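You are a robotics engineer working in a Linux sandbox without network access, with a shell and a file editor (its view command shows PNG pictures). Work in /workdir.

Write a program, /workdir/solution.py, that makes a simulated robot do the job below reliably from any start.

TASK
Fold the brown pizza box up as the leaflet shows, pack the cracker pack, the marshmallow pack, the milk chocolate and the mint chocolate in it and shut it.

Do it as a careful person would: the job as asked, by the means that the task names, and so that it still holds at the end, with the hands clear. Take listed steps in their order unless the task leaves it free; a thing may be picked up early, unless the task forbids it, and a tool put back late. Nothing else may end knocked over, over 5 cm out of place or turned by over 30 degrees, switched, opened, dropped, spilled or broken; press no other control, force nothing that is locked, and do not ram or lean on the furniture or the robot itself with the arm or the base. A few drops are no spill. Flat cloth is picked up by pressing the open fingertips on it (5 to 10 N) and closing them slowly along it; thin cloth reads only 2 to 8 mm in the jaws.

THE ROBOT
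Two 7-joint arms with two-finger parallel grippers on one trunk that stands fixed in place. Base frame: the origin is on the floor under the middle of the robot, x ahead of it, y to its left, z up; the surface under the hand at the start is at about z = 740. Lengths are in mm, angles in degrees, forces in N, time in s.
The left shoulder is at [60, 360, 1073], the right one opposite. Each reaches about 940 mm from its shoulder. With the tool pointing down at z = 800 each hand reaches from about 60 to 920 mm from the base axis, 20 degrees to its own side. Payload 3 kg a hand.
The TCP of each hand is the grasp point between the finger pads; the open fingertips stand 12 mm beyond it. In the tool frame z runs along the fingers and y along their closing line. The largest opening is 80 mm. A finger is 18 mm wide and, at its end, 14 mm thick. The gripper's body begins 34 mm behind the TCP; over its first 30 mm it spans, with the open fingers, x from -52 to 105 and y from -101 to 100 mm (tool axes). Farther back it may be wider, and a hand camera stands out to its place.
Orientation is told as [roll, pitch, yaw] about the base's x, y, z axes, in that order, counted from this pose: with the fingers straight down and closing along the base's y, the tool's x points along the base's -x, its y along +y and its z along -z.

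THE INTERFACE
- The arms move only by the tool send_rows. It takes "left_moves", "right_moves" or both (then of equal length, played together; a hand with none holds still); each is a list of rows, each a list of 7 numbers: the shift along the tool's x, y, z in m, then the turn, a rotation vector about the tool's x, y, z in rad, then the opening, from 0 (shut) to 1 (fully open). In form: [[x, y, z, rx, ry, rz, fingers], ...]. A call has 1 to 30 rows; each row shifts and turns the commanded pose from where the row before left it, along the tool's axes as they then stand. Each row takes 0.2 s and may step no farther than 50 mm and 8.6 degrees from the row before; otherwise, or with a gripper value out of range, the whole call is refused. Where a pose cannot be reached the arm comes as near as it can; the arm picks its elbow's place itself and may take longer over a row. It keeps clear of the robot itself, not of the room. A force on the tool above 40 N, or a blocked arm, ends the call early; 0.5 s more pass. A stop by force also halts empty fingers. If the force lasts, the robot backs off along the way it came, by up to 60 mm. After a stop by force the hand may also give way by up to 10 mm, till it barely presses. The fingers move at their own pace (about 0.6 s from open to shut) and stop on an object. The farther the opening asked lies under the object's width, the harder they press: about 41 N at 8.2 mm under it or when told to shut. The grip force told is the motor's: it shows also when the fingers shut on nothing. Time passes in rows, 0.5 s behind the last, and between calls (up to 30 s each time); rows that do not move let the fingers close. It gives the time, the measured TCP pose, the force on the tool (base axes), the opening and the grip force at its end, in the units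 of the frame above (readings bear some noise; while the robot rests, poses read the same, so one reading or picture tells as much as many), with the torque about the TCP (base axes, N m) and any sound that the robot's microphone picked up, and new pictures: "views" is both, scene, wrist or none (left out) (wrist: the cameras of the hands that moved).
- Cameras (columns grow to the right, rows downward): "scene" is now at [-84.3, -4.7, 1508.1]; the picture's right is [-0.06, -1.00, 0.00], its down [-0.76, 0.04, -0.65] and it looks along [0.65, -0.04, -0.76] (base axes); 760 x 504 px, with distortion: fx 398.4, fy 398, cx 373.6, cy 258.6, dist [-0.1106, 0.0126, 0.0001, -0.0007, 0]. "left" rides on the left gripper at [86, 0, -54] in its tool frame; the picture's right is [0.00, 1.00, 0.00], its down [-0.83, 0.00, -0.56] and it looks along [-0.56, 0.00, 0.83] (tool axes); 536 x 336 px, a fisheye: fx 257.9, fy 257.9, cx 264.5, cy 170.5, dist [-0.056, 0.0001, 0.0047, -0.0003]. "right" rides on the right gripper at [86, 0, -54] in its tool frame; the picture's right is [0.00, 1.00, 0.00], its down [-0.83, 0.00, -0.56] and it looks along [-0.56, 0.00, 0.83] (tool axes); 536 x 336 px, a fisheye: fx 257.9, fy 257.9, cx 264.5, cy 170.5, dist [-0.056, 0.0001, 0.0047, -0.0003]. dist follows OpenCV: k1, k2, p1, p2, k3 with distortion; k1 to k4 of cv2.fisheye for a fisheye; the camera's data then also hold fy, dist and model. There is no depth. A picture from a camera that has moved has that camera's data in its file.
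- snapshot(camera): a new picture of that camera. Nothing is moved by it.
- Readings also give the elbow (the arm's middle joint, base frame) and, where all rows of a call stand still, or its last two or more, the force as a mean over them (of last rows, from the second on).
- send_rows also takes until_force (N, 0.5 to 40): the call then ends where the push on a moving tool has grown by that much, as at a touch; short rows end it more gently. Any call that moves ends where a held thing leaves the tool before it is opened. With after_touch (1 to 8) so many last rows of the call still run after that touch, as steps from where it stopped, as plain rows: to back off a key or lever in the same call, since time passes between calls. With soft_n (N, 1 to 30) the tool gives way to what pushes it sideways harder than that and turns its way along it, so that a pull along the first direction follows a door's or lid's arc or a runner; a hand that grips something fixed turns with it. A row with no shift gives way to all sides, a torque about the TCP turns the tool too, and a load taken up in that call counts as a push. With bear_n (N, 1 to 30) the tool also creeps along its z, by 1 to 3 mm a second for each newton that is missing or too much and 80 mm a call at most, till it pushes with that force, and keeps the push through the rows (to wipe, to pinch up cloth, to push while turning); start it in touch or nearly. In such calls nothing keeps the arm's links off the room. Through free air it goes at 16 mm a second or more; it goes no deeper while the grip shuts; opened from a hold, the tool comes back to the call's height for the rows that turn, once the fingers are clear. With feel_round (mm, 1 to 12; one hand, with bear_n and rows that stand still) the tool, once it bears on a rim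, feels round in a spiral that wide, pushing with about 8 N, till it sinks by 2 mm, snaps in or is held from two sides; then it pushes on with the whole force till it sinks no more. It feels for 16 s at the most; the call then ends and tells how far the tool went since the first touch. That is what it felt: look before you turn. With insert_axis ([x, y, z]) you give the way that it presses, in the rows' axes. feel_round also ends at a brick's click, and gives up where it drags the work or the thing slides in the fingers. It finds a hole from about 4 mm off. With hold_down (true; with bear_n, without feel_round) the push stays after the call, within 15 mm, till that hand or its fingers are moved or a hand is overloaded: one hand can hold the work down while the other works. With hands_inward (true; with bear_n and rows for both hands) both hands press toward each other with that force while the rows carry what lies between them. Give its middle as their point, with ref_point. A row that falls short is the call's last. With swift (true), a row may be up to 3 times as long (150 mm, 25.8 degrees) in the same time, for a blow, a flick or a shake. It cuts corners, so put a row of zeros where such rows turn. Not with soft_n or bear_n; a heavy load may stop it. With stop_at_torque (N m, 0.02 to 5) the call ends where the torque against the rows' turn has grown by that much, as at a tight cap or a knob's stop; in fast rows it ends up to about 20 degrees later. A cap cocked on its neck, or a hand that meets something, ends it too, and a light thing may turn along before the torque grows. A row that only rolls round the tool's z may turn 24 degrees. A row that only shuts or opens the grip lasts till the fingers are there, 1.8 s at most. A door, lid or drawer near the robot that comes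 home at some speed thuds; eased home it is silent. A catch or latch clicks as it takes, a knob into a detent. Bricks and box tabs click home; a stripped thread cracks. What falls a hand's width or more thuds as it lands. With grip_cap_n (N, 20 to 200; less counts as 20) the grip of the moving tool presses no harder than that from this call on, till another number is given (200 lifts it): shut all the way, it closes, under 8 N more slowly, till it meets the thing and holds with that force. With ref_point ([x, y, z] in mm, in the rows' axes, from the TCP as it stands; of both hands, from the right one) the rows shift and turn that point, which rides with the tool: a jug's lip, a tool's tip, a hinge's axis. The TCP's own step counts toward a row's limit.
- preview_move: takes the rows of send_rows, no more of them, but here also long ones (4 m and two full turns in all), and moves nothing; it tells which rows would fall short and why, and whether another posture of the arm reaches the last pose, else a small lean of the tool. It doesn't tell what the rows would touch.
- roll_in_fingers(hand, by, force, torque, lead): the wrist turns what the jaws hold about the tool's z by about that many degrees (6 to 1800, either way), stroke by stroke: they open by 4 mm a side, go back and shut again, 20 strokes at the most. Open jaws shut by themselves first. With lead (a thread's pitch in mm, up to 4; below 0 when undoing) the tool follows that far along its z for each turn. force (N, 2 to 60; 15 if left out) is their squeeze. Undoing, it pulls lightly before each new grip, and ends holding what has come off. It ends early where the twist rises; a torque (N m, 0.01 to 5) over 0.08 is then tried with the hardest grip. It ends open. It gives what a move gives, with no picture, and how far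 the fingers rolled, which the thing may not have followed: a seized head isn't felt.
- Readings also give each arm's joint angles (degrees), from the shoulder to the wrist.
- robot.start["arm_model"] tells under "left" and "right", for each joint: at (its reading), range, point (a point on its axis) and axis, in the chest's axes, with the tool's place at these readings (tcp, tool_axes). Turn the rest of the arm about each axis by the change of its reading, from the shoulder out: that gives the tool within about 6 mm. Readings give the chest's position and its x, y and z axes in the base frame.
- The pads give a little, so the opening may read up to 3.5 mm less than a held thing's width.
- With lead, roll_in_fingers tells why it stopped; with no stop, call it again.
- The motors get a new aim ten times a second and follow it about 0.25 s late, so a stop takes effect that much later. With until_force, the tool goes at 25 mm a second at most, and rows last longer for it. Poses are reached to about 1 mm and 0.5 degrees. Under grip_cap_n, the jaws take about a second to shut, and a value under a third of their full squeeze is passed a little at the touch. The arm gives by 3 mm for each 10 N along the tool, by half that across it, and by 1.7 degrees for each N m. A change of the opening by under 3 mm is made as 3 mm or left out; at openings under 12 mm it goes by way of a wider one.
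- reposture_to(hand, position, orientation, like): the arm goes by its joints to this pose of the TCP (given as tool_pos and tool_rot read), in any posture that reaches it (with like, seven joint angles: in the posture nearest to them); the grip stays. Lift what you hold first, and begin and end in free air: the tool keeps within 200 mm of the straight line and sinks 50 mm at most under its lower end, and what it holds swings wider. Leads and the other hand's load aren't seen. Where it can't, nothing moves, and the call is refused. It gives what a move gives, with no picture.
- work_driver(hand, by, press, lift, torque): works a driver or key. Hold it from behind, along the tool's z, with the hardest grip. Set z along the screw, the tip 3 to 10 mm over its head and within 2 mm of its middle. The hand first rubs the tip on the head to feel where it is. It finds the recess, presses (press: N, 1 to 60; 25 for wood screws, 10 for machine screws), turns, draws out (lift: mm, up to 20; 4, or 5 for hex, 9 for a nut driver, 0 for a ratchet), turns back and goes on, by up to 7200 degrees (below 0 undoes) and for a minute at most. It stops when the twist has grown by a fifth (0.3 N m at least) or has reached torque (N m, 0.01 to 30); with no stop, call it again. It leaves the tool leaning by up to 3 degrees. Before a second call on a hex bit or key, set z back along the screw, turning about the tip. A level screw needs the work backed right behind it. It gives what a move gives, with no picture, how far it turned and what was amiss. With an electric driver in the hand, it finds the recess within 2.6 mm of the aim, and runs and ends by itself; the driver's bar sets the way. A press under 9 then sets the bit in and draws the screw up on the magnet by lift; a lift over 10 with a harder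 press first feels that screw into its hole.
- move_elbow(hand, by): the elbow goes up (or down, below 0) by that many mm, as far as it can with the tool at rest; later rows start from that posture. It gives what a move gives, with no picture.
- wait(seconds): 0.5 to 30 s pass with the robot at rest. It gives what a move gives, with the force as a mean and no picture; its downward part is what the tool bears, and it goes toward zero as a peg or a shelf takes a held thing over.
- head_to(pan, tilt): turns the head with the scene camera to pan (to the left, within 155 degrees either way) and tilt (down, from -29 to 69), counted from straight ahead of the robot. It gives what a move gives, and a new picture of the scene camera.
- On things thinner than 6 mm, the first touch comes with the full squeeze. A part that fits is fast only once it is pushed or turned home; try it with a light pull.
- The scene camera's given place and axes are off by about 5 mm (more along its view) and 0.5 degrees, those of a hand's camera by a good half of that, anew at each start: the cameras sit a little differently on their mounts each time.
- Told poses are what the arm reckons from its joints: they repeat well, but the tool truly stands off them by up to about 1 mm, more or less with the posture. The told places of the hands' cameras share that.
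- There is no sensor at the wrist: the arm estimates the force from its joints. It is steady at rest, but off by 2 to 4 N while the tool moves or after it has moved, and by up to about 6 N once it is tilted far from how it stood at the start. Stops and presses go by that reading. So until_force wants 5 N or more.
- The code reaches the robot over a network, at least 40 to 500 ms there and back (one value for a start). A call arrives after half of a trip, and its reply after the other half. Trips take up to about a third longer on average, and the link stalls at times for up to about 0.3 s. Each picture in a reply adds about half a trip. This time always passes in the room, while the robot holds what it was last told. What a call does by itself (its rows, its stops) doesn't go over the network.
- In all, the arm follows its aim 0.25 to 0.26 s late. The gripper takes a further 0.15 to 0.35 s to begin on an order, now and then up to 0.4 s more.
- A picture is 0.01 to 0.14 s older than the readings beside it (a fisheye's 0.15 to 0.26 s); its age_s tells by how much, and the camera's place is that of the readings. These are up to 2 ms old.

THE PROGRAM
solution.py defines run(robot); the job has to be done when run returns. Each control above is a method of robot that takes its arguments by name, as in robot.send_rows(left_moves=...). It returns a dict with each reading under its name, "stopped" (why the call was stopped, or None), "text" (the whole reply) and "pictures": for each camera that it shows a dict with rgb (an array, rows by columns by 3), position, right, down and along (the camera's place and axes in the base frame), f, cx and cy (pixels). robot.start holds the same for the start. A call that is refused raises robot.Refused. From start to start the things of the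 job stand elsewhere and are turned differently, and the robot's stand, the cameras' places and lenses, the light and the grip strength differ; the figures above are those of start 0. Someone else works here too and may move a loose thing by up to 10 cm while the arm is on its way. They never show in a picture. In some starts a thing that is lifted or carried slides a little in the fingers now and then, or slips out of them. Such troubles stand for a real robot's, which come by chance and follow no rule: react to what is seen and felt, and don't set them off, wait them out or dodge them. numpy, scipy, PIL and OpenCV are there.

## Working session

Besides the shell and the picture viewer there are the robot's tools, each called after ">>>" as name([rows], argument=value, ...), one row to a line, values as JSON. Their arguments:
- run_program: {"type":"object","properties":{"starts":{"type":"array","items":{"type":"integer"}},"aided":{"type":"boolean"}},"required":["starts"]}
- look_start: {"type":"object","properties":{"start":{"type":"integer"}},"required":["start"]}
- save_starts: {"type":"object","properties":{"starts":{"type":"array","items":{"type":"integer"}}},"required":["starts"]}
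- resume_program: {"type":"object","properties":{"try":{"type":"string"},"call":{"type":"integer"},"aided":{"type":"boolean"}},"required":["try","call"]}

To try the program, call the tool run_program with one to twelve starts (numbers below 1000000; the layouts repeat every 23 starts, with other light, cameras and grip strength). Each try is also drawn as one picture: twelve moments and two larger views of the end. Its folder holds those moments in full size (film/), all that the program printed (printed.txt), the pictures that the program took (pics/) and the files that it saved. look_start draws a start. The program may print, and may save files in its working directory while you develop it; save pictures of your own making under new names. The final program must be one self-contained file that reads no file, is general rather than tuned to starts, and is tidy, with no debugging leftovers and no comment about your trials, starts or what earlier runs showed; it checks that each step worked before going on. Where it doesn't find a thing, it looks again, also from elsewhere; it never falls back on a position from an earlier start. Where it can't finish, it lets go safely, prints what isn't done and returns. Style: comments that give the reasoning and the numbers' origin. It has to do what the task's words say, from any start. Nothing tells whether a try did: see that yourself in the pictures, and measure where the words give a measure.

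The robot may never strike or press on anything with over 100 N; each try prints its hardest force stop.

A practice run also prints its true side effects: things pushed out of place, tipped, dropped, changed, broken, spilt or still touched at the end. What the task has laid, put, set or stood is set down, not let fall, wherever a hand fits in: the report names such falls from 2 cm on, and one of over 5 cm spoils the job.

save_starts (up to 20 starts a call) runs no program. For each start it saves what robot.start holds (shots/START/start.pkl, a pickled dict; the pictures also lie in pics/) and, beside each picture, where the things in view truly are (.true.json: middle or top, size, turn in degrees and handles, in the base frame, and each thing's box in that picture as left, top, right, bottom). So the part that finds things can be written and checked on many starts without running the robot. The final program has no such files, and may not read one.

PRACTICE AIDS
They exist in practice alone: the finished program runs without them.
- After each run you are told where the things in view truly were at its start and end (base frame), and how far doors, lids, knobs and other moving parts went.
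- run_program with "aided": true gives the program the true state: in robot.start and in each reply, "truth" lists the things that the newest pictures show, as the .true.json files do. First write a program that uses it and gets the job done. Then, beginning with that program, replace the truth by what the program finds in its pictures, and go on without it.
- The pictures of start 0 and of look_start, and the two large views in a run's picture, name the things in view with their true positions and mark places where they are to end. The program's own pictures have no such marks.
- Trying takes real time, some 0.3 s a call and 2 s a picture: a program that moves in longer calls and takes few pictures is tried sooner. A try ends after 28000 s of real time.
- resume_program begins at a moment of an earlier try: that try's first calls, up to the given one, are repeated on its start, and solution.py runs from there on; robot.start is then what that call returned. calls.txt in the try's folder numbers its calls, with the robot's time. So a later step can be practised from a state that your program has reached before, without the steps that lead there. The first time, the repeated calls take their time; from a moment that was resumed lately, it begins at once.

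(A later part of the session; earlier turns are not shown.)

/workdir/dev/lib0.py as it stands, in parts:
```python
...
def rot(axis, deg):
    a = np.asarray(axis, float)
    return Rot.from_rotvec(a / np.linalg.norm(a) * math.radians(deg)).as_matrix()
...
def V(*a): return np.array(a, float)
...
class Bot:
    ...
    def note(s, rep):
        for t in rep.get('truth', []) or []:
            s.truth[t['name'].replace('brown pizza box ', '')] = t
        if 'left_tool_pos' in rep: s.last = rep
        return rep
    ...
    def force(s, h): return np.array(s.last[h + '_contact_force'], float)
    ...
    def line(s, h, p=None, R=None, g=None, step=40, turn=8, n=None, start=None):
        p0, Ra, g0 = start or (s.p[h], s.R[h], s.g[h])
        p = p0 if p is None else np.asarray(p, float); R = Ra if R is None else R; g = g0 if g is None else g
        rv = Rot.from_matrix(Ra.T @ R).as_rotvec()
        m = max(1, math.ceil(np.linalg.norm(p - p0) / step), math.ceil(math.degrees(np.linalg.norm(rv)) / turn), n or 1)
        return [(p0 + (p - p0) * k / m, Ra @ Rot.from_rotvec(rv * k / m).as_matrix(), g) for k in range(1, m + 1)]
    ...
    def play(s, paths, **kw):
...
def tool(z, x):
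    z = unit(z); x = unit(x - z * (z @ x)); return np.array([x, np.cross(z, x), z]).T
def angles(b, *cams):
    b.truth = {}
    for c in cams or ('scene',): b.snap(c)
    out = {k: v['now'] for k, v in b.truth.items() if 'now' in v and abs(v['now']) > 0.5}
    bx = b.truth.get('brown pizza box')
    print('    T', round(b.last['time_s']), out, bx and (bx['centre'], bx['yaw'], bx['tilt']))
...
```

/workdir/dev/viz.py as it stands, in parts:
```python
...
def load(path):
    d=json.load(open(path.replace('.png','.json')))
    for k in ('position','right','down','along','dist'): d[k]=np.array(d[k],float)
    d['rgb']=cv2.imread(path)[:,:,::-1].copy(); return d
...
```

```bash
cd /workdir; ls . dev runs; cat dev/lib0.py; cat dev/e6.py
```

```text
.:
dev
pics
runs
shots
solution.py
start0

dev:
e1.py
e2.py
e3.py
e4.py
e5.py
e6.py
lib0.py
mont.py
viz.py

runs:
003_start0
004_start17
005_start17
006_start17
007_start17
008_start17
009_start17
010_start17
011_start17
012_start17
013_start17
import json, math, time
import numpy as np, cv2
from scipy.spatial.transform import Rotation as Rot
from PIL import Image
np.set_printoptions(precision=1, suppress=True, linewidth=160)
R0 = np.diag([-1.0, 1.0, -1.0])
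def rot(axis, deg):
    a = np.asarray(axis, float)
    return Rot.from_rotvec(a / np.linalg.norm(a) * math.radians(deg)).as_matrix()
X, Y, Z = np.eye(3)
def rpy2R(r): return Rot.from_euler('xyz', r, degrees=True).as_matrix() @ R0
def R2rpy(R): return Rot.from_matrix(R @ R0.T).as_euler('xyz', degrees=True)
def V(*a): return np.array(a, float)
def unit(v): return np.asarray(v, float) / np.linalg.norm(v)
class Bot:
    def __init__(s, robot):
        s.r = robot; s.last = robot.start; s.p = {}; s.R = {}; s.g = {}
        s.truth = {}
        s.note(robot.start)
        for h in ('left', 'right'):
            s.sync(h); s.g[h] = min(1, s.last[h + '_opening'] / 80)
    def note(s, rep):
        for t in rep.get('truth', []) or []:
            s.truth[t['name'].replace('brown pizza box ', '')] = t
        if 'left_tool_pos' in rep: s.last = rep
        return rep
    def pos(s, h): return np.array(s.last[h + '_tool_pos'], float)
    def ori(s, h): return rpy2R(s.last[h + '_tool_rot'])
    def force(s, h): return np.array(s.last[h + '_contact_force'], float)
    def sync(s, h): s.p[h] = s.pos(h); s.R[h] = s.ori(h)
    def line(s, h, p=None, R=None, g=None, step=40, turn=8, n=None, start=None):
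        p0, Ra, g0 = start or (s.p[h], s.R[h], s.g[h])
        p = p0 if p is None else np.asarray(p, float); R = Ra if R is None else R; g = g0 if g is None else g
        rv = Rot.from_matrix(Ra.T @ R).as_rotvec()
        m = max(1, math.ceil(np.linalg.norm(p - p0) / step), math.ceil(math.degrees(np.linalg.norm(rv)) / turn), n or 1)
        return [(p0 + (p - p0) * k / m, Ra @ Rot.from_rotvec(rv * k / m).as_matrix(), g) for k in range(1, m + 1)]
    def rows(s, h, path):
        p, R = s.p[h], s.R[h]; out = []
        for q, Q, g in path:
            out.append([*map(float, R.T @ (q - p) / 1000), *map(float, Rot.from_matrix(R.T @ Q).as_rotvec()), float(np.clip(g, 0, 1))])
            p, R = q, Q
        return out
    def play(s, paths, **kw):
        n = max(len(v) for v in paths.values())
        paths = {h: list(v) + [v[-1]] * (n - len(v)) for h, v in paths.items()}
        views = kw.pop('views', None)
        for i in range(0, n, 30):
            args = {h + '_moves': s.rows(h, v[i:i + 30]) for h, v in paths.items()}
            if views and i + 30 >= n: args['views'] = views
            rep = s.note(s.r.send_rows(**args, **kw))
            for h, v in paths.items():
                s.p[h], s.R[h], s.g[h] = v[i:i + 30][-1]
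            if rep['stopped']:
                print('   STOP', rep['stopped'].replace('the readings are from after the stop','').replace('the force on the tool','F')[11:200])
                for h in paths: s.sync(h)
                break
        return rep
    def go(s, h, p=None, R=None, g=None, step=40, turn=8, n=None, **kw):
        return s.play({h: s.line(h, p, R, g, step, turn, n)}, **kw)
    def snap(s, cam): return s.note(s.r.snapshot(camera=cam))['pictures'][cam]
CAM_P = V(86, 0, -54)
CAM_R = np.array([[0, 1, 0], [-0.8263, 0, -0.5632], [-0.5632, 0, 0.8263]]).T
def cam_pose(c, along, down):
    a = unit(along); d = unit(down - a * (a @ down)); r = np.cross(d, a)
    R = np.array([r, d, a]).T @ CAM_R.T
    u, _, vt = np.linalg.svd(R); R = u @ vt
    return c - R @ CAM_P, R
def tool(z, x):
    z = unit(z); x = unit(x - z * (z @ x)); return np.array([x, np.cross(z, x), z]).T
def angles(b, *cams):
    b.truth = {}
    for c in cams or ('scene',): b.snap(c)
    out = {k: v['now'] for k, v in b.truth.items() if 'now' in v and abs(v['now']) > 0.5}
    bx = b.truth.get('brown pizza box')
    print('    T', round(b.last['time_s']), out, bx and (bx['centre'], bx['yaw'], bx['tilt']))
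def touch(b, h, depth=15, f=6):
    rep = b.go(h, b.p[h] - Z * depth, step=2, until_force=f)
    print('   touch', h, b.pos(h), b.force(h), bool(rep['stopped']))
    return rep
def run(robot):
    b = Bot(robot); HH = ('left', 'right')
    c = V(447.5, -141.3, 740); B = rot(Z, -92.3); ex, ey = B[:, 0], B[:, 1]
    W = lambda x, y, z: c + B @ V(x, y, z)
    def sc(h, x, z, beta):
        n = ex if h == 'right' else -ex
        s, k = math.sin(math.radians(beta)), math.cos(math.radians(beta))
        f = -Z * k - n * s; e = n * k - Z * s
        return W(0, 25, z) + n * x + e * 9 - f * 12, tool(f, e), 0
    def both(x, z, beta, **k):
        n = max(len(b.line(h, *sc(h, x, z, beta), **k)) for h in HH)
        return b.play({h: b.line(h, *sc(h, x, z, beta), n=n, step=99) for h in HH})
    def rep(t):
        print(t, *[x for h in HH for x in (B.T @ b.force(h), B.T @ (b.pos(h) - b.p[h]))], end=''); angles(b, 'left')
    G = -6
    both(131, 60, G); both(131, 8, G); both(130, 0.6, G, step=1.5)
    both(124.5, 0.6, G, step=0.7); both(124.5, 7, G, step=1.5); rep('up')
    both(122, 8, G, step=1); rep(122)
    for t in (10, 15, 20, 30, 42):
        both(79 + 41 * math.cos(math.radians(t)), 1 + 41 * math.sin(math.radians(t)), G, step=1.5); rep(t)
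    both(135, 25, 0, step=4); rep('back')
    both(130, 8, 0, step=4)
    both(120, 10, 0, step=2); rep(120)
    both(110, 20, 0, step=2); rep(110)
    both(100, 26, 0, step=2); rep(100)
    both(85, 28, 0, step=2); rep(85)
    both(120, 30, 0, step=4); rep('back')
    both(140, 100, 0)
    b.go('left', b.p['left'] - ex * 120 + Z * 60)
    h = 'right'
    def pinch(t, r, g):
        s, k = math.sin(math.radians(t)), math.cos(math.radians(t))
        u = ex * k + Z * s
        return W(79, 0, 1.5) + u * r, tool(-u, -ey), g
    b.go(h, *pinch(80, 90, 0.5)); b.go(h, *pinch(80, 32, 0.5), step=8); b.go(h, *pinch(80, 32, 0), n=5); angles(b, h)
    t0 = 80
    for t1 in (100, 110, 110, 115):
        b.play({h: [pinch(t, 32, 0) for t in np.linspace(t0, t1, 8)]}); print(t1, B.T @ b.force(h), b.last['right_moment'], b.last['right_opening'], end=''); angles(b, h)
        t0 = t1 - 15
        b.play({h: [pinch(t, 32, 0) for t in np.linspace(t1, t0, 4)]}); b.go(h, g=0.3, n=4); angles(b, h)
        robot.wait(seconds=10); angles(b, h); b.go(h, g=0, n=5)
    b.go(h, g=0.3, n=4); b.go(h, *pinch(t0, 90, 0.3))
```

View /workdir/start0/pics/000_scene.png

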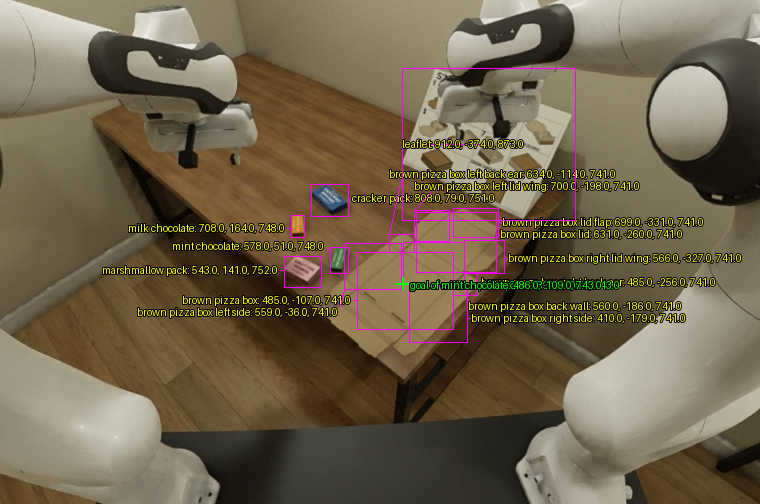

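```bash
cd /workdir; python3 -c "
import json
d=json.load(open('shots/17/pics/000_scene.true.json'))
for t in (d if isinstance(d,list) else d['things']): print(t)
" | cut -c1-420; ls runs/003_start0 runs/003_start0/pics; cat dev/viz.py dev/mont.py
```

```text
{'name': 'brown pizza box', 'centre': [447.0, -141.0, 741.0], 'size': [158.0, 168.0, 3.0], 'yaw': -92.0, 'tilt': 0, 'foot_top_z': [740.0, 743.0], 'box': [370, 262, 444, 322]}
{'name': 'cracker pack', 'centre': [753.0, 64.0, 751.0], 'size': [105.0, 55.0, 22.0], 'yaw': 23.0, 'tilt': 0, 'foot_top_z': [740.0, 762.0], 'box': [300, 191, 333, 224]}
{'name': 'brown pizza box inside', 'top': [449.0, -141.0, 743.0], 'size': [131.0, 131.0], 'yaw': -92.0}
{'name': 'marshmallow pack', 'centre': [484.0, 157.0, 752.0], 'size': [75.0, 52.0, 24.0], 'yaw': -56.0, 'tilt': 0, 'foot_top_z': [740.0, 764.0], 'box': [260, 269, 299, 304]}
{'name': 'milk chocolate', 'centre': [607.0, 43.0, 748.0], 'size': [70.0, 30.0, 16.0], 'yaw': -151.0, 'tilt': 0, 'foot_top_z': [740.0, 756.0], 'box': [314, 233, 338, 258]}
{'name': 'mint chocolate', 'centre': [442.0, 52.0, 748.0], 'size': [70.0, 30.0, 16.0], 'yaw': -12.0, 'tilt': 0, 'foot_top_z': [740.0, 756.0], 'box': [315, 283, 333, 312]}
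{'name': 'brown pizza box right side', 'centre': [443.0, -244.0, 741.0], 'moves': 'turns', 'axis': [-1.0, 0.04, 0.0], 'pivot': [444.0, -220.0, 741.0], 'now': 0.0, 'shut_open': [90.0, 0.0], 'box': [432, 262, 464, 317]}
{'name': 'brown pizza box right back ear', 'centre': [550.0, -248.0, 741.0], 'handles': [[571.0, -245.0, 741.0]], 'moves': 'turns', 'axis': [-0.04, -1.0, 0.0], 'pivot': [523.0, -248.0, 741.0], 'now': 0.0, 'shut_open': [90.0, 0.0], 'box': [429, 246, 449, 263]}
{'name': 'brown pizza box back wall', 'centre': [555.0, -145.0, 741.0], 'moves': 'turns', 'axis': [-0.04, -1.0, 0.0], 'pivot': [531.0, -144.0, 741.0], 'now': -0.0, 'shut_open': [90.0, 0.0], 'box': [369, 247, 431, 265]}
{'name': 'brown pizza box right front ear', 'centre': [333.0, -239.0, 741.0], 'handles': [[310.0, -234.0, 741.0]], 'moves': 'turns', 'axis': [0.04, 1.0, 0.0], 'pivot': [362.0, -241.0, 741.0], 'now': -0.0, 'shut_open': [90.0, 0.0], 'box': [445, 316, 466, 340]}
{'name': 'brown pizza box front wall', 'centre': [339.0, -136.0, 741.0], 'moves': 'turns', 'axis': [0.04, 1.0, 0.0], 'pivot': [363.0, -137.0, 741.0], 'now': -0.0, 'shut_open': [90.0, 0.0], 'box': [374, 318, 448, 342]}
{'name': 'brown pizza box right lid wing', 'centre': [657.0, -243.0, 741.0], 'handles': [[668.0, -257.0, 741.0]], 'moves': 'turns', 'axis': [-1.0, 0.04, 0.0], 'pivot': [655.0, -224.0, 741.0], 'now': 0.0, 'shut_open': [90.0, 0.0], 'box': [419, 208, 438, 246]}
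{'name': 'brown pizza box wall top', 'centre': [311.0, -135.0, 741.0], 'moves': 'turns', 'axis': [0.04, 1.0, 0.0], 'pivot': [315.0, -135.0, 741.0], 'now': -0.0, 'shut_open': [90.0, 0.0], 'box': [378, 336, 447, 344]}
{'name': 'brown pizza box left side', 'centre': [451.0, -38.0, 741.0], 'moves': 'turns', 'axis': [1.0, -0.04, 0.0], 'pivot': [450.0, -62.0, 741.0], 'now': 0.0, 'shut_open': [90.0, 0.0], 'box': [351, 266, 375, 322]}
{'name': 'brown pizza box lid', 'centre': [658.0, -150.0, 741.0], 'moves': 'turns', 'axis': [-0.04, -1.0, 0.0], 'pivot': [579.0, -146.0, 741.0], 'now': 0.0, 'shut_open': [90.0, 0.0], 'box': [367, 206, 427, 250]}
{'name': 'brown pizza box inner wall', 'centre': [285.0, -134.0, 741.0], 'handles': [[269.0, -133.0, 741.0]], 'moves': 'turns', 'axis': [0.04, 1.0, 0.0], 'pivot': [308.0, -135.0, 741.0], 'now': -0.0, 'shut_open': [90.0, 0.0], 'box': [378, 339, 449, 364]}
runs/003_start0:
calls.txt
film
film.png
pics
printed.txt
solution.py

runs/003_start0/pics:
000_left.json
000_left.png
000_right.json
000_right.png
000_scene.json
000_scene.png
003_right.json
003_right.png
007_right.json
007_right.png
010_right.json
010_right.png
014_right.json
014_right.png
017_right.json
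017_right.png
021_right.json
021_right.png
024_right.json
024_right.png
028_right.json
028_right.png
032_right.json
032_right.png
036_right.json
036_right.png
039_right.json
039_right.png
043_right.json
043_right.png
046_right.json
046_right.png
049_right.json
049_right.png
053_right.json
053_right.png
056_right.json
056_right.png
060_right.json
060_right.png
import json, numpy as np, cv2, math
from scipy.spatial.transform import Rotation as Rot
def load(path):
    d=json.load(open(path.replace('.png','.json')))
    for k in ('position','right','down','along','dist'): d[k]=np.array(d[k],float)
    d['rgb']=cv2.imread(path)[:,:,::-1].copy(); return d
def project(c,P):
    q=(np.asarray(P,float)-c['position'])@np.array([c['right'],c['down'],c['along']]).T
    k=c['dist']
    if c['model']=='fisheye':
        r=np.hypot(q[...,0],q[...,1])+1e-9; t=np.arctan2(r,q[...,2]); t2=t*t
        s=t*(1+t2*(k[0]+t2*(k[1]+t2*(k[2]+t2*k[3]))))/r
        x,y=q[...,0]*s,q[...,1]*s
    else:
        a,b=q[...,0]/q[...,2],q[...,1]/q[...,2]; r2=a*a+b*b
        s=1+r2*(k[0]+r2*(k[1]+r2*k[4]))
        x=a*s+2*k[2]*a*b+k[3]*(r2+2*a*a); y=b*s+k[2]*(r2+2*b*b)+2*k[3]*a*b
    return np.stack([c['f']*x+c['cx'],c['fy']*y+c['cy']],-1)
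def rect(c,o,yaw,xr,yr,z,s=3):
    xs=np.arange(xr[0],xr[1],1/s); ys=np.arange(yr[1],yr[0],-1/s)
    gx,gy=np.meshgrid(xs,ys); a=math.radians(yaw)
    P=np.stack([o[0]+gx*math.cos(a)-gy*math.sin(a),o[1]+gx*math.sin(a)+gy*math.cos(a),np.full_like(gx,z)],-1)
    uv=project(c,P).astype(np.float32)
    return cv2.remap(c['rgb'],uv[...,0],uv[...,1],cv2.INTER_CUBIC)
def grid(im,xr,yr,s,st=20):
    im=im.copy()
    for x in range(int(math.ceil(xr[0]/st)*st),int(xr[1]),st):
        u=int((x-xr[0])*s); cv2.line(im,(u,0),(u,8),(0,255,255),1); cv2.putText(im,str(x),(u-10,20),0,0.35,(0,255,255))
        for y in range(int(math.ceil(yr[0]/st)*st),int(yr[1]),st):
            v=int((yr[1]-y)*s); cv2.drawMarker(im,(u,v),(0,255,255),cv2.MARKER_CROSS,4)
    for y in range(int(math.ceil(yr[0]/st)*st),int(yr[1]),st):
        v=int((yr[1]-y)*s); cv2.putText(im,str(y),(2,v+4),0,0.35,(0,255,255))
    return im
def save(p,im): cv2.imwrite(p,im[:,:,::-1])
import sys,glob,cv2,numpy as np
# usage: mont.py [run-prefix|last] pattern cols scale [idx...]
run=sorted(glob.glob('/workdir/runs/*'))[-1] if sys.argv[1]=='last' else sorted(glob.glob('/workdir/runs/'+sys.argv[1]+'*'))[-1]
fs=sorted(glob.glob(run+'/'+sys.argv[2])); cols=int(sys.argv[3]); sc=float(sys.argv[4])
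print(len(fs),'files')
crop=None; idx=[]
for a in sys.argv[5:]:
    if ',' in a: crop=[int(v) for v in a.split(',')]
    elif ':' in a: idx+=list(range(len(fs)))[slice(*[int(v) if v else None for v in a.split(':')])]
    else: idx.append(int(a))
if idx: fs=[fs[i] for i in idx]
ims=[]
for f in fs:
    im=cv2.imread(f)
    if crop: im=im[crop[1]:crop[3],crop[0]:crop[2]]
    if ('left' in f.split('/')[-1] or 'right' in f.split('/')[-1]) and '/pics/' in f: im=im[::-1,::-1]
    im=cv2.resize(im,None,fx=sc,fy=sc,interpolation=cv2.INTER_CUBIC if sc>1 else cv2.INTER_AREA)
    cv2.putText(im,f.split('/')[-1][:-4],(3,14),0,0.5,(0,255,255),1); ims.append(im)
H=max(i.shape[0] for i in ims); Wd=max(i.shape[1] for i in ims)
out=np.zeros((H*((len(ims)+cols-1)//cols),Wd*cols,3),np.uint8)
for k,i in enumerate(ims): out[k//cols*H:k//cols*H+i.shape[0],k%cols*Wd:k%cols*Wd+i.shape[1]]=i
cv2.imwrite('/tmp/a.png',out)
```

```bash
cd /workdir; cat > dev/e7.py <<'EOF'
def run(robot):
    b = Bot(robot); HH = ('left', 'right')
    c = V(447.5, -141.3, 740); B = rot(Z, -92.3); ex, ey = B[:, 0], B[:, 1]
    W = lambda x, y, z: c + B @ V(x, y, z)
    sn = lambda t: math.sin(math.radians(t)); cs = lambda t: math.cos(math.radians(t))
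    def sc(h, x, z, beta):
        n = ex if h == 'right' else -ex
        s, k = sn(beta), cs(beta)
        f = -Z * k - n * s; e = n * k - Z * s
        return W(0, 25, z) + n * x + e * 9 - f * 12, tool(f, e), 0
    def both(x, z, beta, **k):
        n = max(len(b.line(h, *sc(h, x, z, beta), **k)) for h in HH)
        return b.play({h: b.line(h, *sc(h, x, z, beta), n=n, step=99) for h in HH})
    def seq(L): return b.play({h: [sc(h, *a) for a in L] for h in HH})
    def rep(t):
        print(t, *[x for h in HH for x in (B.T @ b.force(h),)], end=''); angles(b, 'left')
    G = -6
    both(131, 60, G); both(131, 8, G); both(130, 0.6, G, step=1.5)
    both(124.5, 0.6, G, step=0.7); both(124.5, 7, G, step=1.5)
    both(122, 8, G, step=1)
    seq([(79 + 41 * cs(t), 1 + 41 * sn(t), G) for t in np.arange(10, 41, 2)]); rep(40)
    def edge(t, dx, dz): return 79 + 47.5 * cs(t) + 1.5 * sn(t) - dx, 1.5 + 47.5 * sn(t) - 1.5 * cs(t) - dz
    seq([(*edge(t, 5, 3.5), G) for t in np.arange(42, 61, 3)]); rep(60)
    seq([(*edge(t, 3, 3.5), 0) for t in np.arange(63, 81, 3)]); rep(80)
    seq([(*edge(t, -2, 3.5), 0) for t in np.arange(76, 45, -4)]); both(135, 35, 0, step=4); rep('back')
    robot.wait(seconds=10); rep('10s')
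    a = b.truth['left side']['now']
    for top in (95, 115, 135):
        def face(t, r=36): return 79 + r * cs(t) + 1.5 * sn(t), 1.5 + r * sn(t) - 1.5 * cs(t)
        def at(t): return (*(edge(t, 0, 11.5) if t < 90 else face(t)), max(0, (t - 90) * 0.4))
        both(at(a)[0] + 8, at(a)[1], 0, step=5)
        seq([at(t) for t in np.arange(a, top + 0.1, 3)]); rep(top)
        seq([at(t) for t in np.arange(top, top - 60, -4)]); rep('back')
        a = b.truth['left side']['now']
    robot.wait(seconds=20); rep('20s')
    both(140, 100, 0)
EOF
cat dev/lib0.py dev/e7.py > solution.py
python3 -c "
import pickle
s=pickle.load(open('shots/17/start.pkl','rb'))
for h in ('left','right'):
    print(h); 
    m=s['arm_model'][h]
    print(m if not isinstance(m,dict) else {k:v for k,v in m.items()})
"
```

```text
left
{'at': [11.61, 3.56, 5.02, 114.31, -0.34, 62.14, 16.81], 'range': [[-164.0, 164.0], [-99.0, 99.0], [-164.0, 164.0], [6.0, 174.0], [-164.0, 164.0], [-33.0, 179.0], [-209.0, 119.0]], 'point': [[60.0, 360.0, 0.0], [60.0, 360.0, 0.0], [79.2, 356.1, 315.4], [158.1, 332.5, 310.3], [520.2, 223.7, 203.8], [520.2, 223.7, 203.8], [604.5, 198.3, 96.9]], 'axis': [[0.0, 0.0, -1.0], [0.2013, 0.9795, 0.0], [-0.0608, 0.0125, -0.9981], [0.2861, 0.9582, -0.0054], [-0.8465, 0.2554, 0.4672], [0.2888, 0.9574, -0.0002], [-0.0002, 0.0002, 1.0]], 'slides': [False, False, False, False, False, False, False], 'tcp': [604.5, 198.3, -3.1], 'tool_axes': [[-1.0, -0.0005, -0.0002], [-0.0005, 1.0, -0.0002], [0.0002, -0.0002, -1.0]]}
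right
{'at': [8.82, -19.6, 6.2, 143.52, 2.5, 56.01, 13.25], 'range': [[-164.0, 164.0], [-99.0, 99.0], [-164.0, 164.0], [6.0, 174.0], [-164.0, 164.0], [-33.0, 179.0], [-209.0, 119.0]], 'point': [[60.0, -360.0, 0.0], [60.0, -360.0, 0.0], [-44.8, -376.3, 297.7], [30.2, -355.6, 325.2], [384.1, -268.5, 178.8], [384.1, -268.5, 178.8], [469.7, -248.3, 71.8]], 'axis': [[0.0, 0.0, 1.0], [-0.1534, 0.9882, 0.0], [-0.3315, -0.0515, 0.9421], [-0.253, 0.9668, -0.0362], [0.8069, 0.1902, -0.5592], [-0.2295, 0.9733, -0.0001], [-0.0002, -0.0001, -1.0]], 'slides': [False, False, False, False, False, False, False], 'tcp': [469.7, -248.3, -28.2], 'tool_axes': [[-1.0, -0.0004, 0.0002], [-0.0004, 1.0, -0.0001], [-0.0002, -0.0001, -1.0]]}
```

>>> run_program(starts=[17], aided=true)

```text
start 17: the program ran to its end; ended at 85 s after 35 calls; force stops 0; side effects: none; picture: runs/014_start17/film.png
truly, at the start (base frame, mm): brown pizza box middle [447.0, -141.0, 741.0], turned -92.0 degrees; cracker pack middle [753.0, 64.0, 751.0], turned 23.0 degrees; brown pizza box inside top [449.0, -141.0, 743.0], turned -92.0 degrees; marshmallow pack middle [484.0, 157.0, 752.0], turned -56.0 degrees; milk chocolate middle [607.0, 43.0, 748.0], turned -151.0 degrees; mint chocolate middle [442.0, 52.0, 748.0], turned -12.0 degrees; brown pizza box right side middle [443.0, -244.0, 741.0], turned to 0.0 degrees (shut 90.0, open 0.0); brown pizza box right back ear middle [550.0, -248.0, 741.0], turned to 0.0 degrees (shut 90.0, open 0.0); brown pizza box back wall middle [555.0, -145.0, 741.0], turned to -0.0 degrees (shut 90.0, open 0.0); brown pizza box right front ear middle [333.0, -239.0, 741.0], turned to -0.0 degrees (shut 90.0, open 0.0); brown pizza box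 front wall middle [339.0, -136.0, 741.0], turned to -0.0 degrees (shut 90.0, open 0.0); brown pizza box right lid wing middle [657.0, -243.0, 741.0], turned to 0.0 degrees (shut 90.0, open 0.0); brown pizza box wall top middle [311.0, -135.0, 741.0], turned to -0.0 degrees (shut 90.0, open 0.0); brown pizza box left side middle [451.0, -38.0, 741.0], turned to 0.0 degrees (shut 90.0, open 0.0); brown pizza box lid middle [658.0, -150.0, 741.0], turned to 0.0 degrees (shut 90.0, open 0.0); brown pizza box inner wall middle [285.0, -134.0, 741.0], turned to -0.0 degrees (shut 90.0, open 0.0)
truly, at the end (base frame, mm): brown pizza box middle [448.0, -142.0, 742.0], turned -92.0 degrees; cracker pack middle [753.0, 64.0, 751.0], turned 23.0 degrees; brown pizza box inside top [449.0, -142.0, 743.0], turned -92.0 degrees; marshmallow pack middle [484.0, 157.0, 752.0], turned -56.0 degrees; milk chocolate middle [607.0, 43.0, 748.0], turned -151.0 degrees; mint chocolate middle [442.0, 52.0, 748.0], turned -12.0 degrees; brown pizza box left side middle [451.0, -54.0, 764.0], turned to 68.6 degrees (shut 90.0, open 0.0); brown pizza box right side middle [444.0, -229.0, 764.0], turned to 69.9 degrees (shut 90.0, open 0.0); brown pizza box right back ear middle [552.0, -234.0, 764.0], turned to -0.1 degrees (shut 90.0, open 0.0); brown pizza box left back ear middle [559.0, -59.0, 764.0], turned to 0.0 degrees (shut 90.0, open 0.0); brown pizza box left front ear middle [341.0, -50.0, 764.0], turned to 0.0 degrees (shut 90.0, open 0.0); brown pizza box right front ear middle [334.0, -225.0, 764.0], turned to -0.0 degrees (shut 90.0, open 0.0); brown pizza box back wall middle [556.0, -146.0, 742.0], turned to -0.0 degrees (shut 90.0, open 0.0); brown pizza box right lid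 wing middle [658.0, -244.0, 742.0], turned to 0.1 degrees (shut 90.0, open 0.0); brown pizza box left lid wing middle [666.0, -58.0, 742.0], turned to 0.0 degrees (shut 90.0, open 0.0); brown pizza box front wall middle [340.0, -137.0, 741.0], turned to -0.0 degrees (shut 90.0, open 0.0)
truly, parts that move: brown pizza box right side turns from 90 (shut) to 0 (open) degrees: 0 at the start, 0 to 134.1 on the way, 69.9 at the end; brown pizza box right back ear turns from 90 (shut) to 0 (open) degrees: 0 at the start, -0.1 to 0 on the way, -0.1 at the end; brown pizza box back wall turns from 90 (shut) to 0 (open) degrees: -0 at the start, -0.9 to 0.1 on the way, -0 at the end; brown pizza box right front ear turns from 90 (shut) to 0 (open) degrees: -0 at the start, -0 to -0 on the way, -0 at the end; brown pizza box front wall turns from 90 (shut) to 0 (open) degrees: -0 at the start, -0 to -0 on the way, -0 at the end; brown pizza box right lid wing turns from 90 (shut) to 0 (open) degrees: 0 at the start, 0 to 0.1 on the way, 0.1 at the end; brown pizza box wall top turns from 90 (shut) to 0 (open) degrees: -0 at the start, -0 to -0 on the way, -0 at the end; brown pizza box left side turns from 90 (shut) to 0 (open) degrees: 0 at the start, 0 to 131.9 on the way, 68.6 at the end
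40 [-23.1  -0.3   8.8] [20.7 -2.5  8.2]    T 14 {'right side': 37.1, 'left side': 35.2} ([448.0, -141.0, 741.0], -92.0, 0)
60 [-14.1  -1.6  14.2] [13.  -4.  12.3]    T 16 {'right side': 61.0, 'left side': 62.3} ([448.0, -141.0, 741.0], -92.0, 0)
80 [-7.6  0.3 11.1] [ 5.6 -4.5 11.8]    T 18 {'right side': 79.1, 'left side': 80.7} ([448.0, -141.0, 741.0], -92.0, 0)
back [-3.1 -0.6  1.3] [-0.7  0.2 -0.2]    T 22 {'left side': 38.8, 'right side': 37.9} ([448.0, -142.0, 741.0], -92.0, 0)
10s [-3.1 -0.6  1.3] [-0.7  0.2 -0.2]    T 22 {'right side': 37.9, 'left side': 38.8} ([448.0, -142.0, 741.0], -92.0, 0)
95 [-6.   0.8 -1. ] [ 4.8 -0.3 -1.4]    T 39 {'left side': 91.1, 'right side': 92.6} ([448.0, -142.0, 742.0], -93.0, 0)
back [-1.6  0.4  0. ] [ 0.3 -0.3 -0.3]    T 42 {'left side': 46.1, 'right side': 46.3} ([448.0, -141.0, 742.0], -92.0, 0)
115 [-5.4  0.7  1.3] [ 4.8 -2.   1. ]    T 49 {'left side': 109.8, 'right side': 112.8} ([449.0, -143.0, 741.0], -92.0, 0)
back [-2.7 -0.8  0.2] [-0.7 -1.1 -1. ]    T 52 {'right side': 60.1, 'left side': 59.3} ([449.0, -142.0, 742.0], -93.0, 0)
135 [-5.5  0.1  1.7] [ 5.  -0.2 -0.3]    T 59 {'right side': 134.1, 'left side': 131.6} ([449.0, -142.0, 741.0], -92.0, 0)
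back [-2.1 -0.1  1.1] [ 1.6 -0.3 -1.1]    T 63 {'right side': 80.1, 'left side': 79.0} ([448.0, -142.0, 741.0], -92.0, 0)
20s [-2.1 -0.1  1.1] [ 1.6 -0.3 -1.1]    T 63 {'right side': 80.1, 'left side': 79.1} ([448.0, -142.0, 741.0], -92.0, 0)
```

```bash
cd /workdir
cat > dev/e8.py <<'EOF'
def run(robot):
    b = Bot(robot); HH = ('left', 'right')
    c = V(447.5, -141.3, 740); B = rot(Z, -92.3); ex, ey = B[:, 0], B[:, 1]
    W = lambda x, y, z: c + B @ V(x, y, z)
    sn = lambda t: math.sin(math.radians(t)); cs = lambda t: math.cos(math.radians(t))
    def sc(h, x, z, beta):
        n = ex if h == 'right' else -ex
        s, k = sn(beta), cs(beta)
        f = -Z * k - n * s; e = n * k - Z * s
        return W(0, 25, z) + n * x + e * 9 - f * 12, tool(f, e), 0
    def both(x, z, beta, **k):
        n = max(len(b.line(h, *sc(h, x, z, beta), **k)) for h in HH)
        return b.play({h: b.line(h, *sc(h, x, z, beta), n=n, step=99) for h in HH})
    def seq(L): return b.play({h: [sc(h, *a) for a in L] for h in HH})
    def rep(t):
        print(t, *[x for h in HH for x in (B.T @ b.force(h),)], end=''); angles(b, 'left')
    def wait(s): b.note(robot.wait(seconds=s))
    G = -6
    both(131, 60, G); both(131, 8, G); both(130, 0.6, G, step=1.5)
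    both(124.5, 0.6, G, step=0.7); both(124.5, 7, G, step=1.5)
    both(122, 8, G, step=1)
    seq([(79 + 41 * cs(t), 1 + 41 * sn(t), G) for t in np.arange(10, 41, 2)])
    def edge(t, dx, dz): return 79 + 47.5 * cs(t) + 1.5 * sn(t) - dx, 1.5 + 47.5 * sn(t) - 1.5 * cs(t) - dz
    seq([(*edge(t, 5, 3.5), G) for t in np.arange(42, 61, 3)])
    seq([(*edge(t, 3, 3.5), 0) for t in np.arange(63, 81, 3)]); rep(80)
    seq([(*edge(t, -2, 3.5), 0) for t in np.arange(76, 45, -4)]); both(135, 35, 0, step=4); rep('back')
    a = b.truth['left side']['now']
    def face(t, r=36): return 79 + r * cs(t) + 1.5 * sn(t), 1.5 + r * sn(t) - 1.5 * cs(t)
    def at(t): return (*(edge(t, 0, 11.5) if t < 90 else face(t, 36)), min(20, max(0, (t - 90) * 0.4)))
    for top, hold in ((95, 0), (95, 0), (95, 60), (155, 0), (178, 0), (178, 30)):
        both(at(a)[0] + 8, at(a)[1], 0, step=5)
        seq([at(t) for t in np.linspace(a, top, int((top - a) / 4))]); rep(top)
        for k in range(hold // 30): wait(30); rep('hold')
        seq([at(t) for t in np.arange(top, top * 0.42, -6)]); rep('back')
        a = b.truth['left side']['now']
    wait(30); rep('30s')
    both(140, 100, 0)
EOF
cat dev/lib0.py dev/e8.py > solution.py
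```

```text
(no output)
```

>>> run_program(starts=[17], aided=true)

```text
start 17: the program crashed; ended at 123 s after 44 calls; force stops 2, the hardest at 46 N; side effects: smores right side is still touched; smores left side is still touched; picture: runs/015_start17/film.png
truly, at the start (base frame, mm): brown pizza box middle [447.0, -141.0, 741.0], turned -92.0 degrees; cracker pack middle [753.0, 64.0, 751.0], turned 23.0 degrees; brown pizza box inside top [449.0, -141.0, 743.0], turned -92.0 degrees; marshmallow pack middle [484.0, 157.0, 752.0], turned -56.0 degrees; milk chocolate middle [607.0, 43.0, 748.0], turned -151.0 degrees; mint chocolate middle [442.0, 52.0, 748.0], turned -12.0 degrees; brown pizza box right side middle [443.0, -244.0, 741.0], turned to 0.0 degrees (shut 90.0, open 0.0); brown pizza box right back ear middle [550.0, -248.0, 741.0], turned to 0.0 degrees (shut 90.0, open 0.0); brown pizza box back wall middle [555.0, -145.0, 741.0], turned to -0.0 degrees (shut 90.0, open 0.0); brown pizza box right front ear middle [333.0, -239.0, 741.0], turned to -0.0 degrees (shut 90.0, open 0.0); brown pizza box front wall middle [339.0, -136.0, 741.0], turned to -0.0 degrees (shut 90.0, open 0.0); brown pizza box right lid wing middle [657.0, -243.0, 741.0], turned to 0.0 degrees (shut 90.0, open 0.0); brown pizza box wall top middle [311.0, -135.0, 741.0], turned to -0.0 degrees (shut 90.0, open 0.0); brown pizza box left side middle [451.0, -38.0, 741.0], turned to 0.0 degrees (shut 90.0, open 0.0); brown pizza box lid middle [658.0, -150.0, 741.0], turned to 0.0 degrees (shut 90.0, open 0.0); brown pizza box inner wall middle [285.0, -134.0, 741.0], turned to -0.0 degrees (shut 90.0, open 0.0)
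truly, at the end (base frame, mm): brown pizza box middle [453.0, -144.0, 741.0], turned -93.0 degrees; cracker pack middle [753.0, 64.0, 751.0], turned 23.0 degrees; brown pizza box inside top [454.0, -144.0, 743.0], turned -93.0 degrees; marshmallow pack middle [484.0, 157.0, 752.0], turned -56.0 degrees; milk chocolate middle [607.0, 43.0, 748.0], turned -151.0 degrees; mint chocolate middle [442.0, 52.0, 748.0], turned -12.0 degrees; brown pizza box left side middle [456.0, -81.0, 759.0], turned to 133.2 degrees (shut 90.0, open 0.0); brown pizza box right side middle [450.0, -204.0, 757.0], turned to 140.5 degrees (shut 90.0, open 0.0); brown pizza box right back ear middle [556.0, -213.0, 762.0], turned to -13.9 degrees (shut 90.0, open 0.0); brown pizza box left back ear middle [563.0, -86.0, 759.0], turned to -1.2 degrees (shut 90.0, open 0.0); brown pizza box back wall middle [561.0, -149.0, 742.0], turned to 0.1 degrees (shut 90.0, open 0.0); brown pizza box right front ear middle [341.0, -203.0, 762.0], turned to -13.5 degrees (shut 90.0, open 0.0); brown pizza box left front ear middle [346.0, -75.0, 759.0], turned to -1.2 degrees (shut 90.0, open 0.0); brown pizza box front wall middle [345.0, -138.0, 742.0], turned to 0.4 degrees (shut 90.0, open 0.0); brown pizza box wall top middle [317.0, -137.0, 742.0], turned to -0.0 degrees (shut 90.0, open 0.0); brown pizza box inner wall middle [290.0, -136.0, 742.0], turned to -0.0 degrees (shut 90.0, open 0.0)
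truly, parts that move: brown pizza box right side turns from 90 (shut) to 0 (open) degrees: 0 at the start, 0 to 144.3 on the way, 140.5 at the end; brown pizza box right back ear turns from 90 (shut) to 0 (open) degrees: 0 at the start, -18.7 to 0 on the way, -13.9 at the end; brown pizza box back wall turns from 90 (shut) to 0 (open) degrees: -0 at the start, -0.9 to 0.2 on the way, 0.1 at the end; brown pizza box right front ear turns from 90 (shut) to 0 (open) degrees: -0 at the start, -18.3 to -0 on the way, -13.5 at the end; brown pizza box front wall turns from 90 (shut) to 0 (open) degrees: -0 at the start, -0 to 0.5 on the way, 0.4 at the end; brown pizza box right lid wing turns from 90 (shut) to 0 (open) degrees: 0 at the start, 0 to 0.1 on the way, 0.1 at the end; brown pizza box wall top turns from 90 (shut) to 0 (open) degrees: -0 at the start, -0 to -0 on the way, -0 at the end; brown pizza box left side turns from 90 (shut) to 0 (open) degrees: 0 at the start, 0 to 142.6 on the way, 133.2 at the end
de': 95.9} ([449.0, -142.0, 742.0], -93.0, 0)
hold [-5.5  0.1  0.8] [ 3.8  0.2 -1.3]    T 71 {'left side': 93.6, 'right side': 96.4} ([449.0, -142.0, 742.0], -93.0, 0)
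hold [-4.9  0.3  1. ] [ 3.6 -0.1 -1.2]    T 102 {'left side': 93.6, 'right side': 96.5} ([449.0, -142.0, 742.0], -93.0, 0)
back [-1.   0.5  1.3] [-0.   0.1 -1. ]    T 104 {'left side': 54.4, 'right side': 56.2} ([449.0, -142.0, 741.0], -93.0, 0)
155 [-14.5  -6.1  15.5] [14.3 -5.  18.7]    T 111 {'left side': 142.1, 'right side': 143.1, 'right back ear': -11.0, 'left back ear': -9.1, 'left front ear': -9.0, 'right front ear': -10.9} ([450.0, -143.0, 741.0], -93.0, 0)
back [-1.1 -0.6  1. ] [ 0.  -0.3  0.7]    T 115 {'right side': 76.5, 'left side': 75.5, 'right back ear': -3.3, 'left back ear': -0.9, 'left front ear': -0.9, 'right front ear': -3.1} ([449.0, -142.0, 741.0], -93.0, 0)
   STOP row 24 (left hand): F passed its limit at 41 N (); the commanded pose is now the measured one
178 [-4.9 -1.8  6.7] [6.7 2.1 5.3]    T 121 {'left side': 141.6, 'right side': 144.3, 'right back ear': -16.1, 'left back ear': -11.0, 'left front ear': -10.8, 'right front ear': -15.8} ([452.0, -143.0, 741.0], -93.0, 0)
   STOP row 2 (right hand): F passed its limit at 46 N (); the commanded pose is now the measured one
back [-3.5 -0.6  6.9] [4.9 3.8 4.1]    T 122 {'left side': 142.6, 'right side': 144.2, 'right back ear': -18.7, 'left back ear': -14.2, 'left front ear': -13.9, 'right front ear': -18.3} ([453.0, -144.0, 741.0], -93.0, 0)
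Traceback (most recent call last):
  File "solution.py", line 111, in run
    seq([at(t) for t in np.linspace(a, top, int((top - a) / 4))]); rep(top)
    ~~~^^^^^^^^^^^^^^^^^^^^^^^^^^^^^^^^^^^^^^^^^^^^^^^^^^^^^^^^^^
  File "solution.py", line 93, in seq
    def seq(L): return b.play({h: [sc(h, *a) for a in L] for h in HH})
                       ~~~~~~^^^^^^^^^^^^^^^^^^^^^^^^^^^^^^^^^^^^^^^^^
  File "solution.py", line 50, in play
    rep = s.note(s.r.send_rows(**args, **kw))
                 ~~~~~~~~~~~~~^^^^^^^^^^^^^^
Refused: row 1 steps farther than a row can; nothing moved
```

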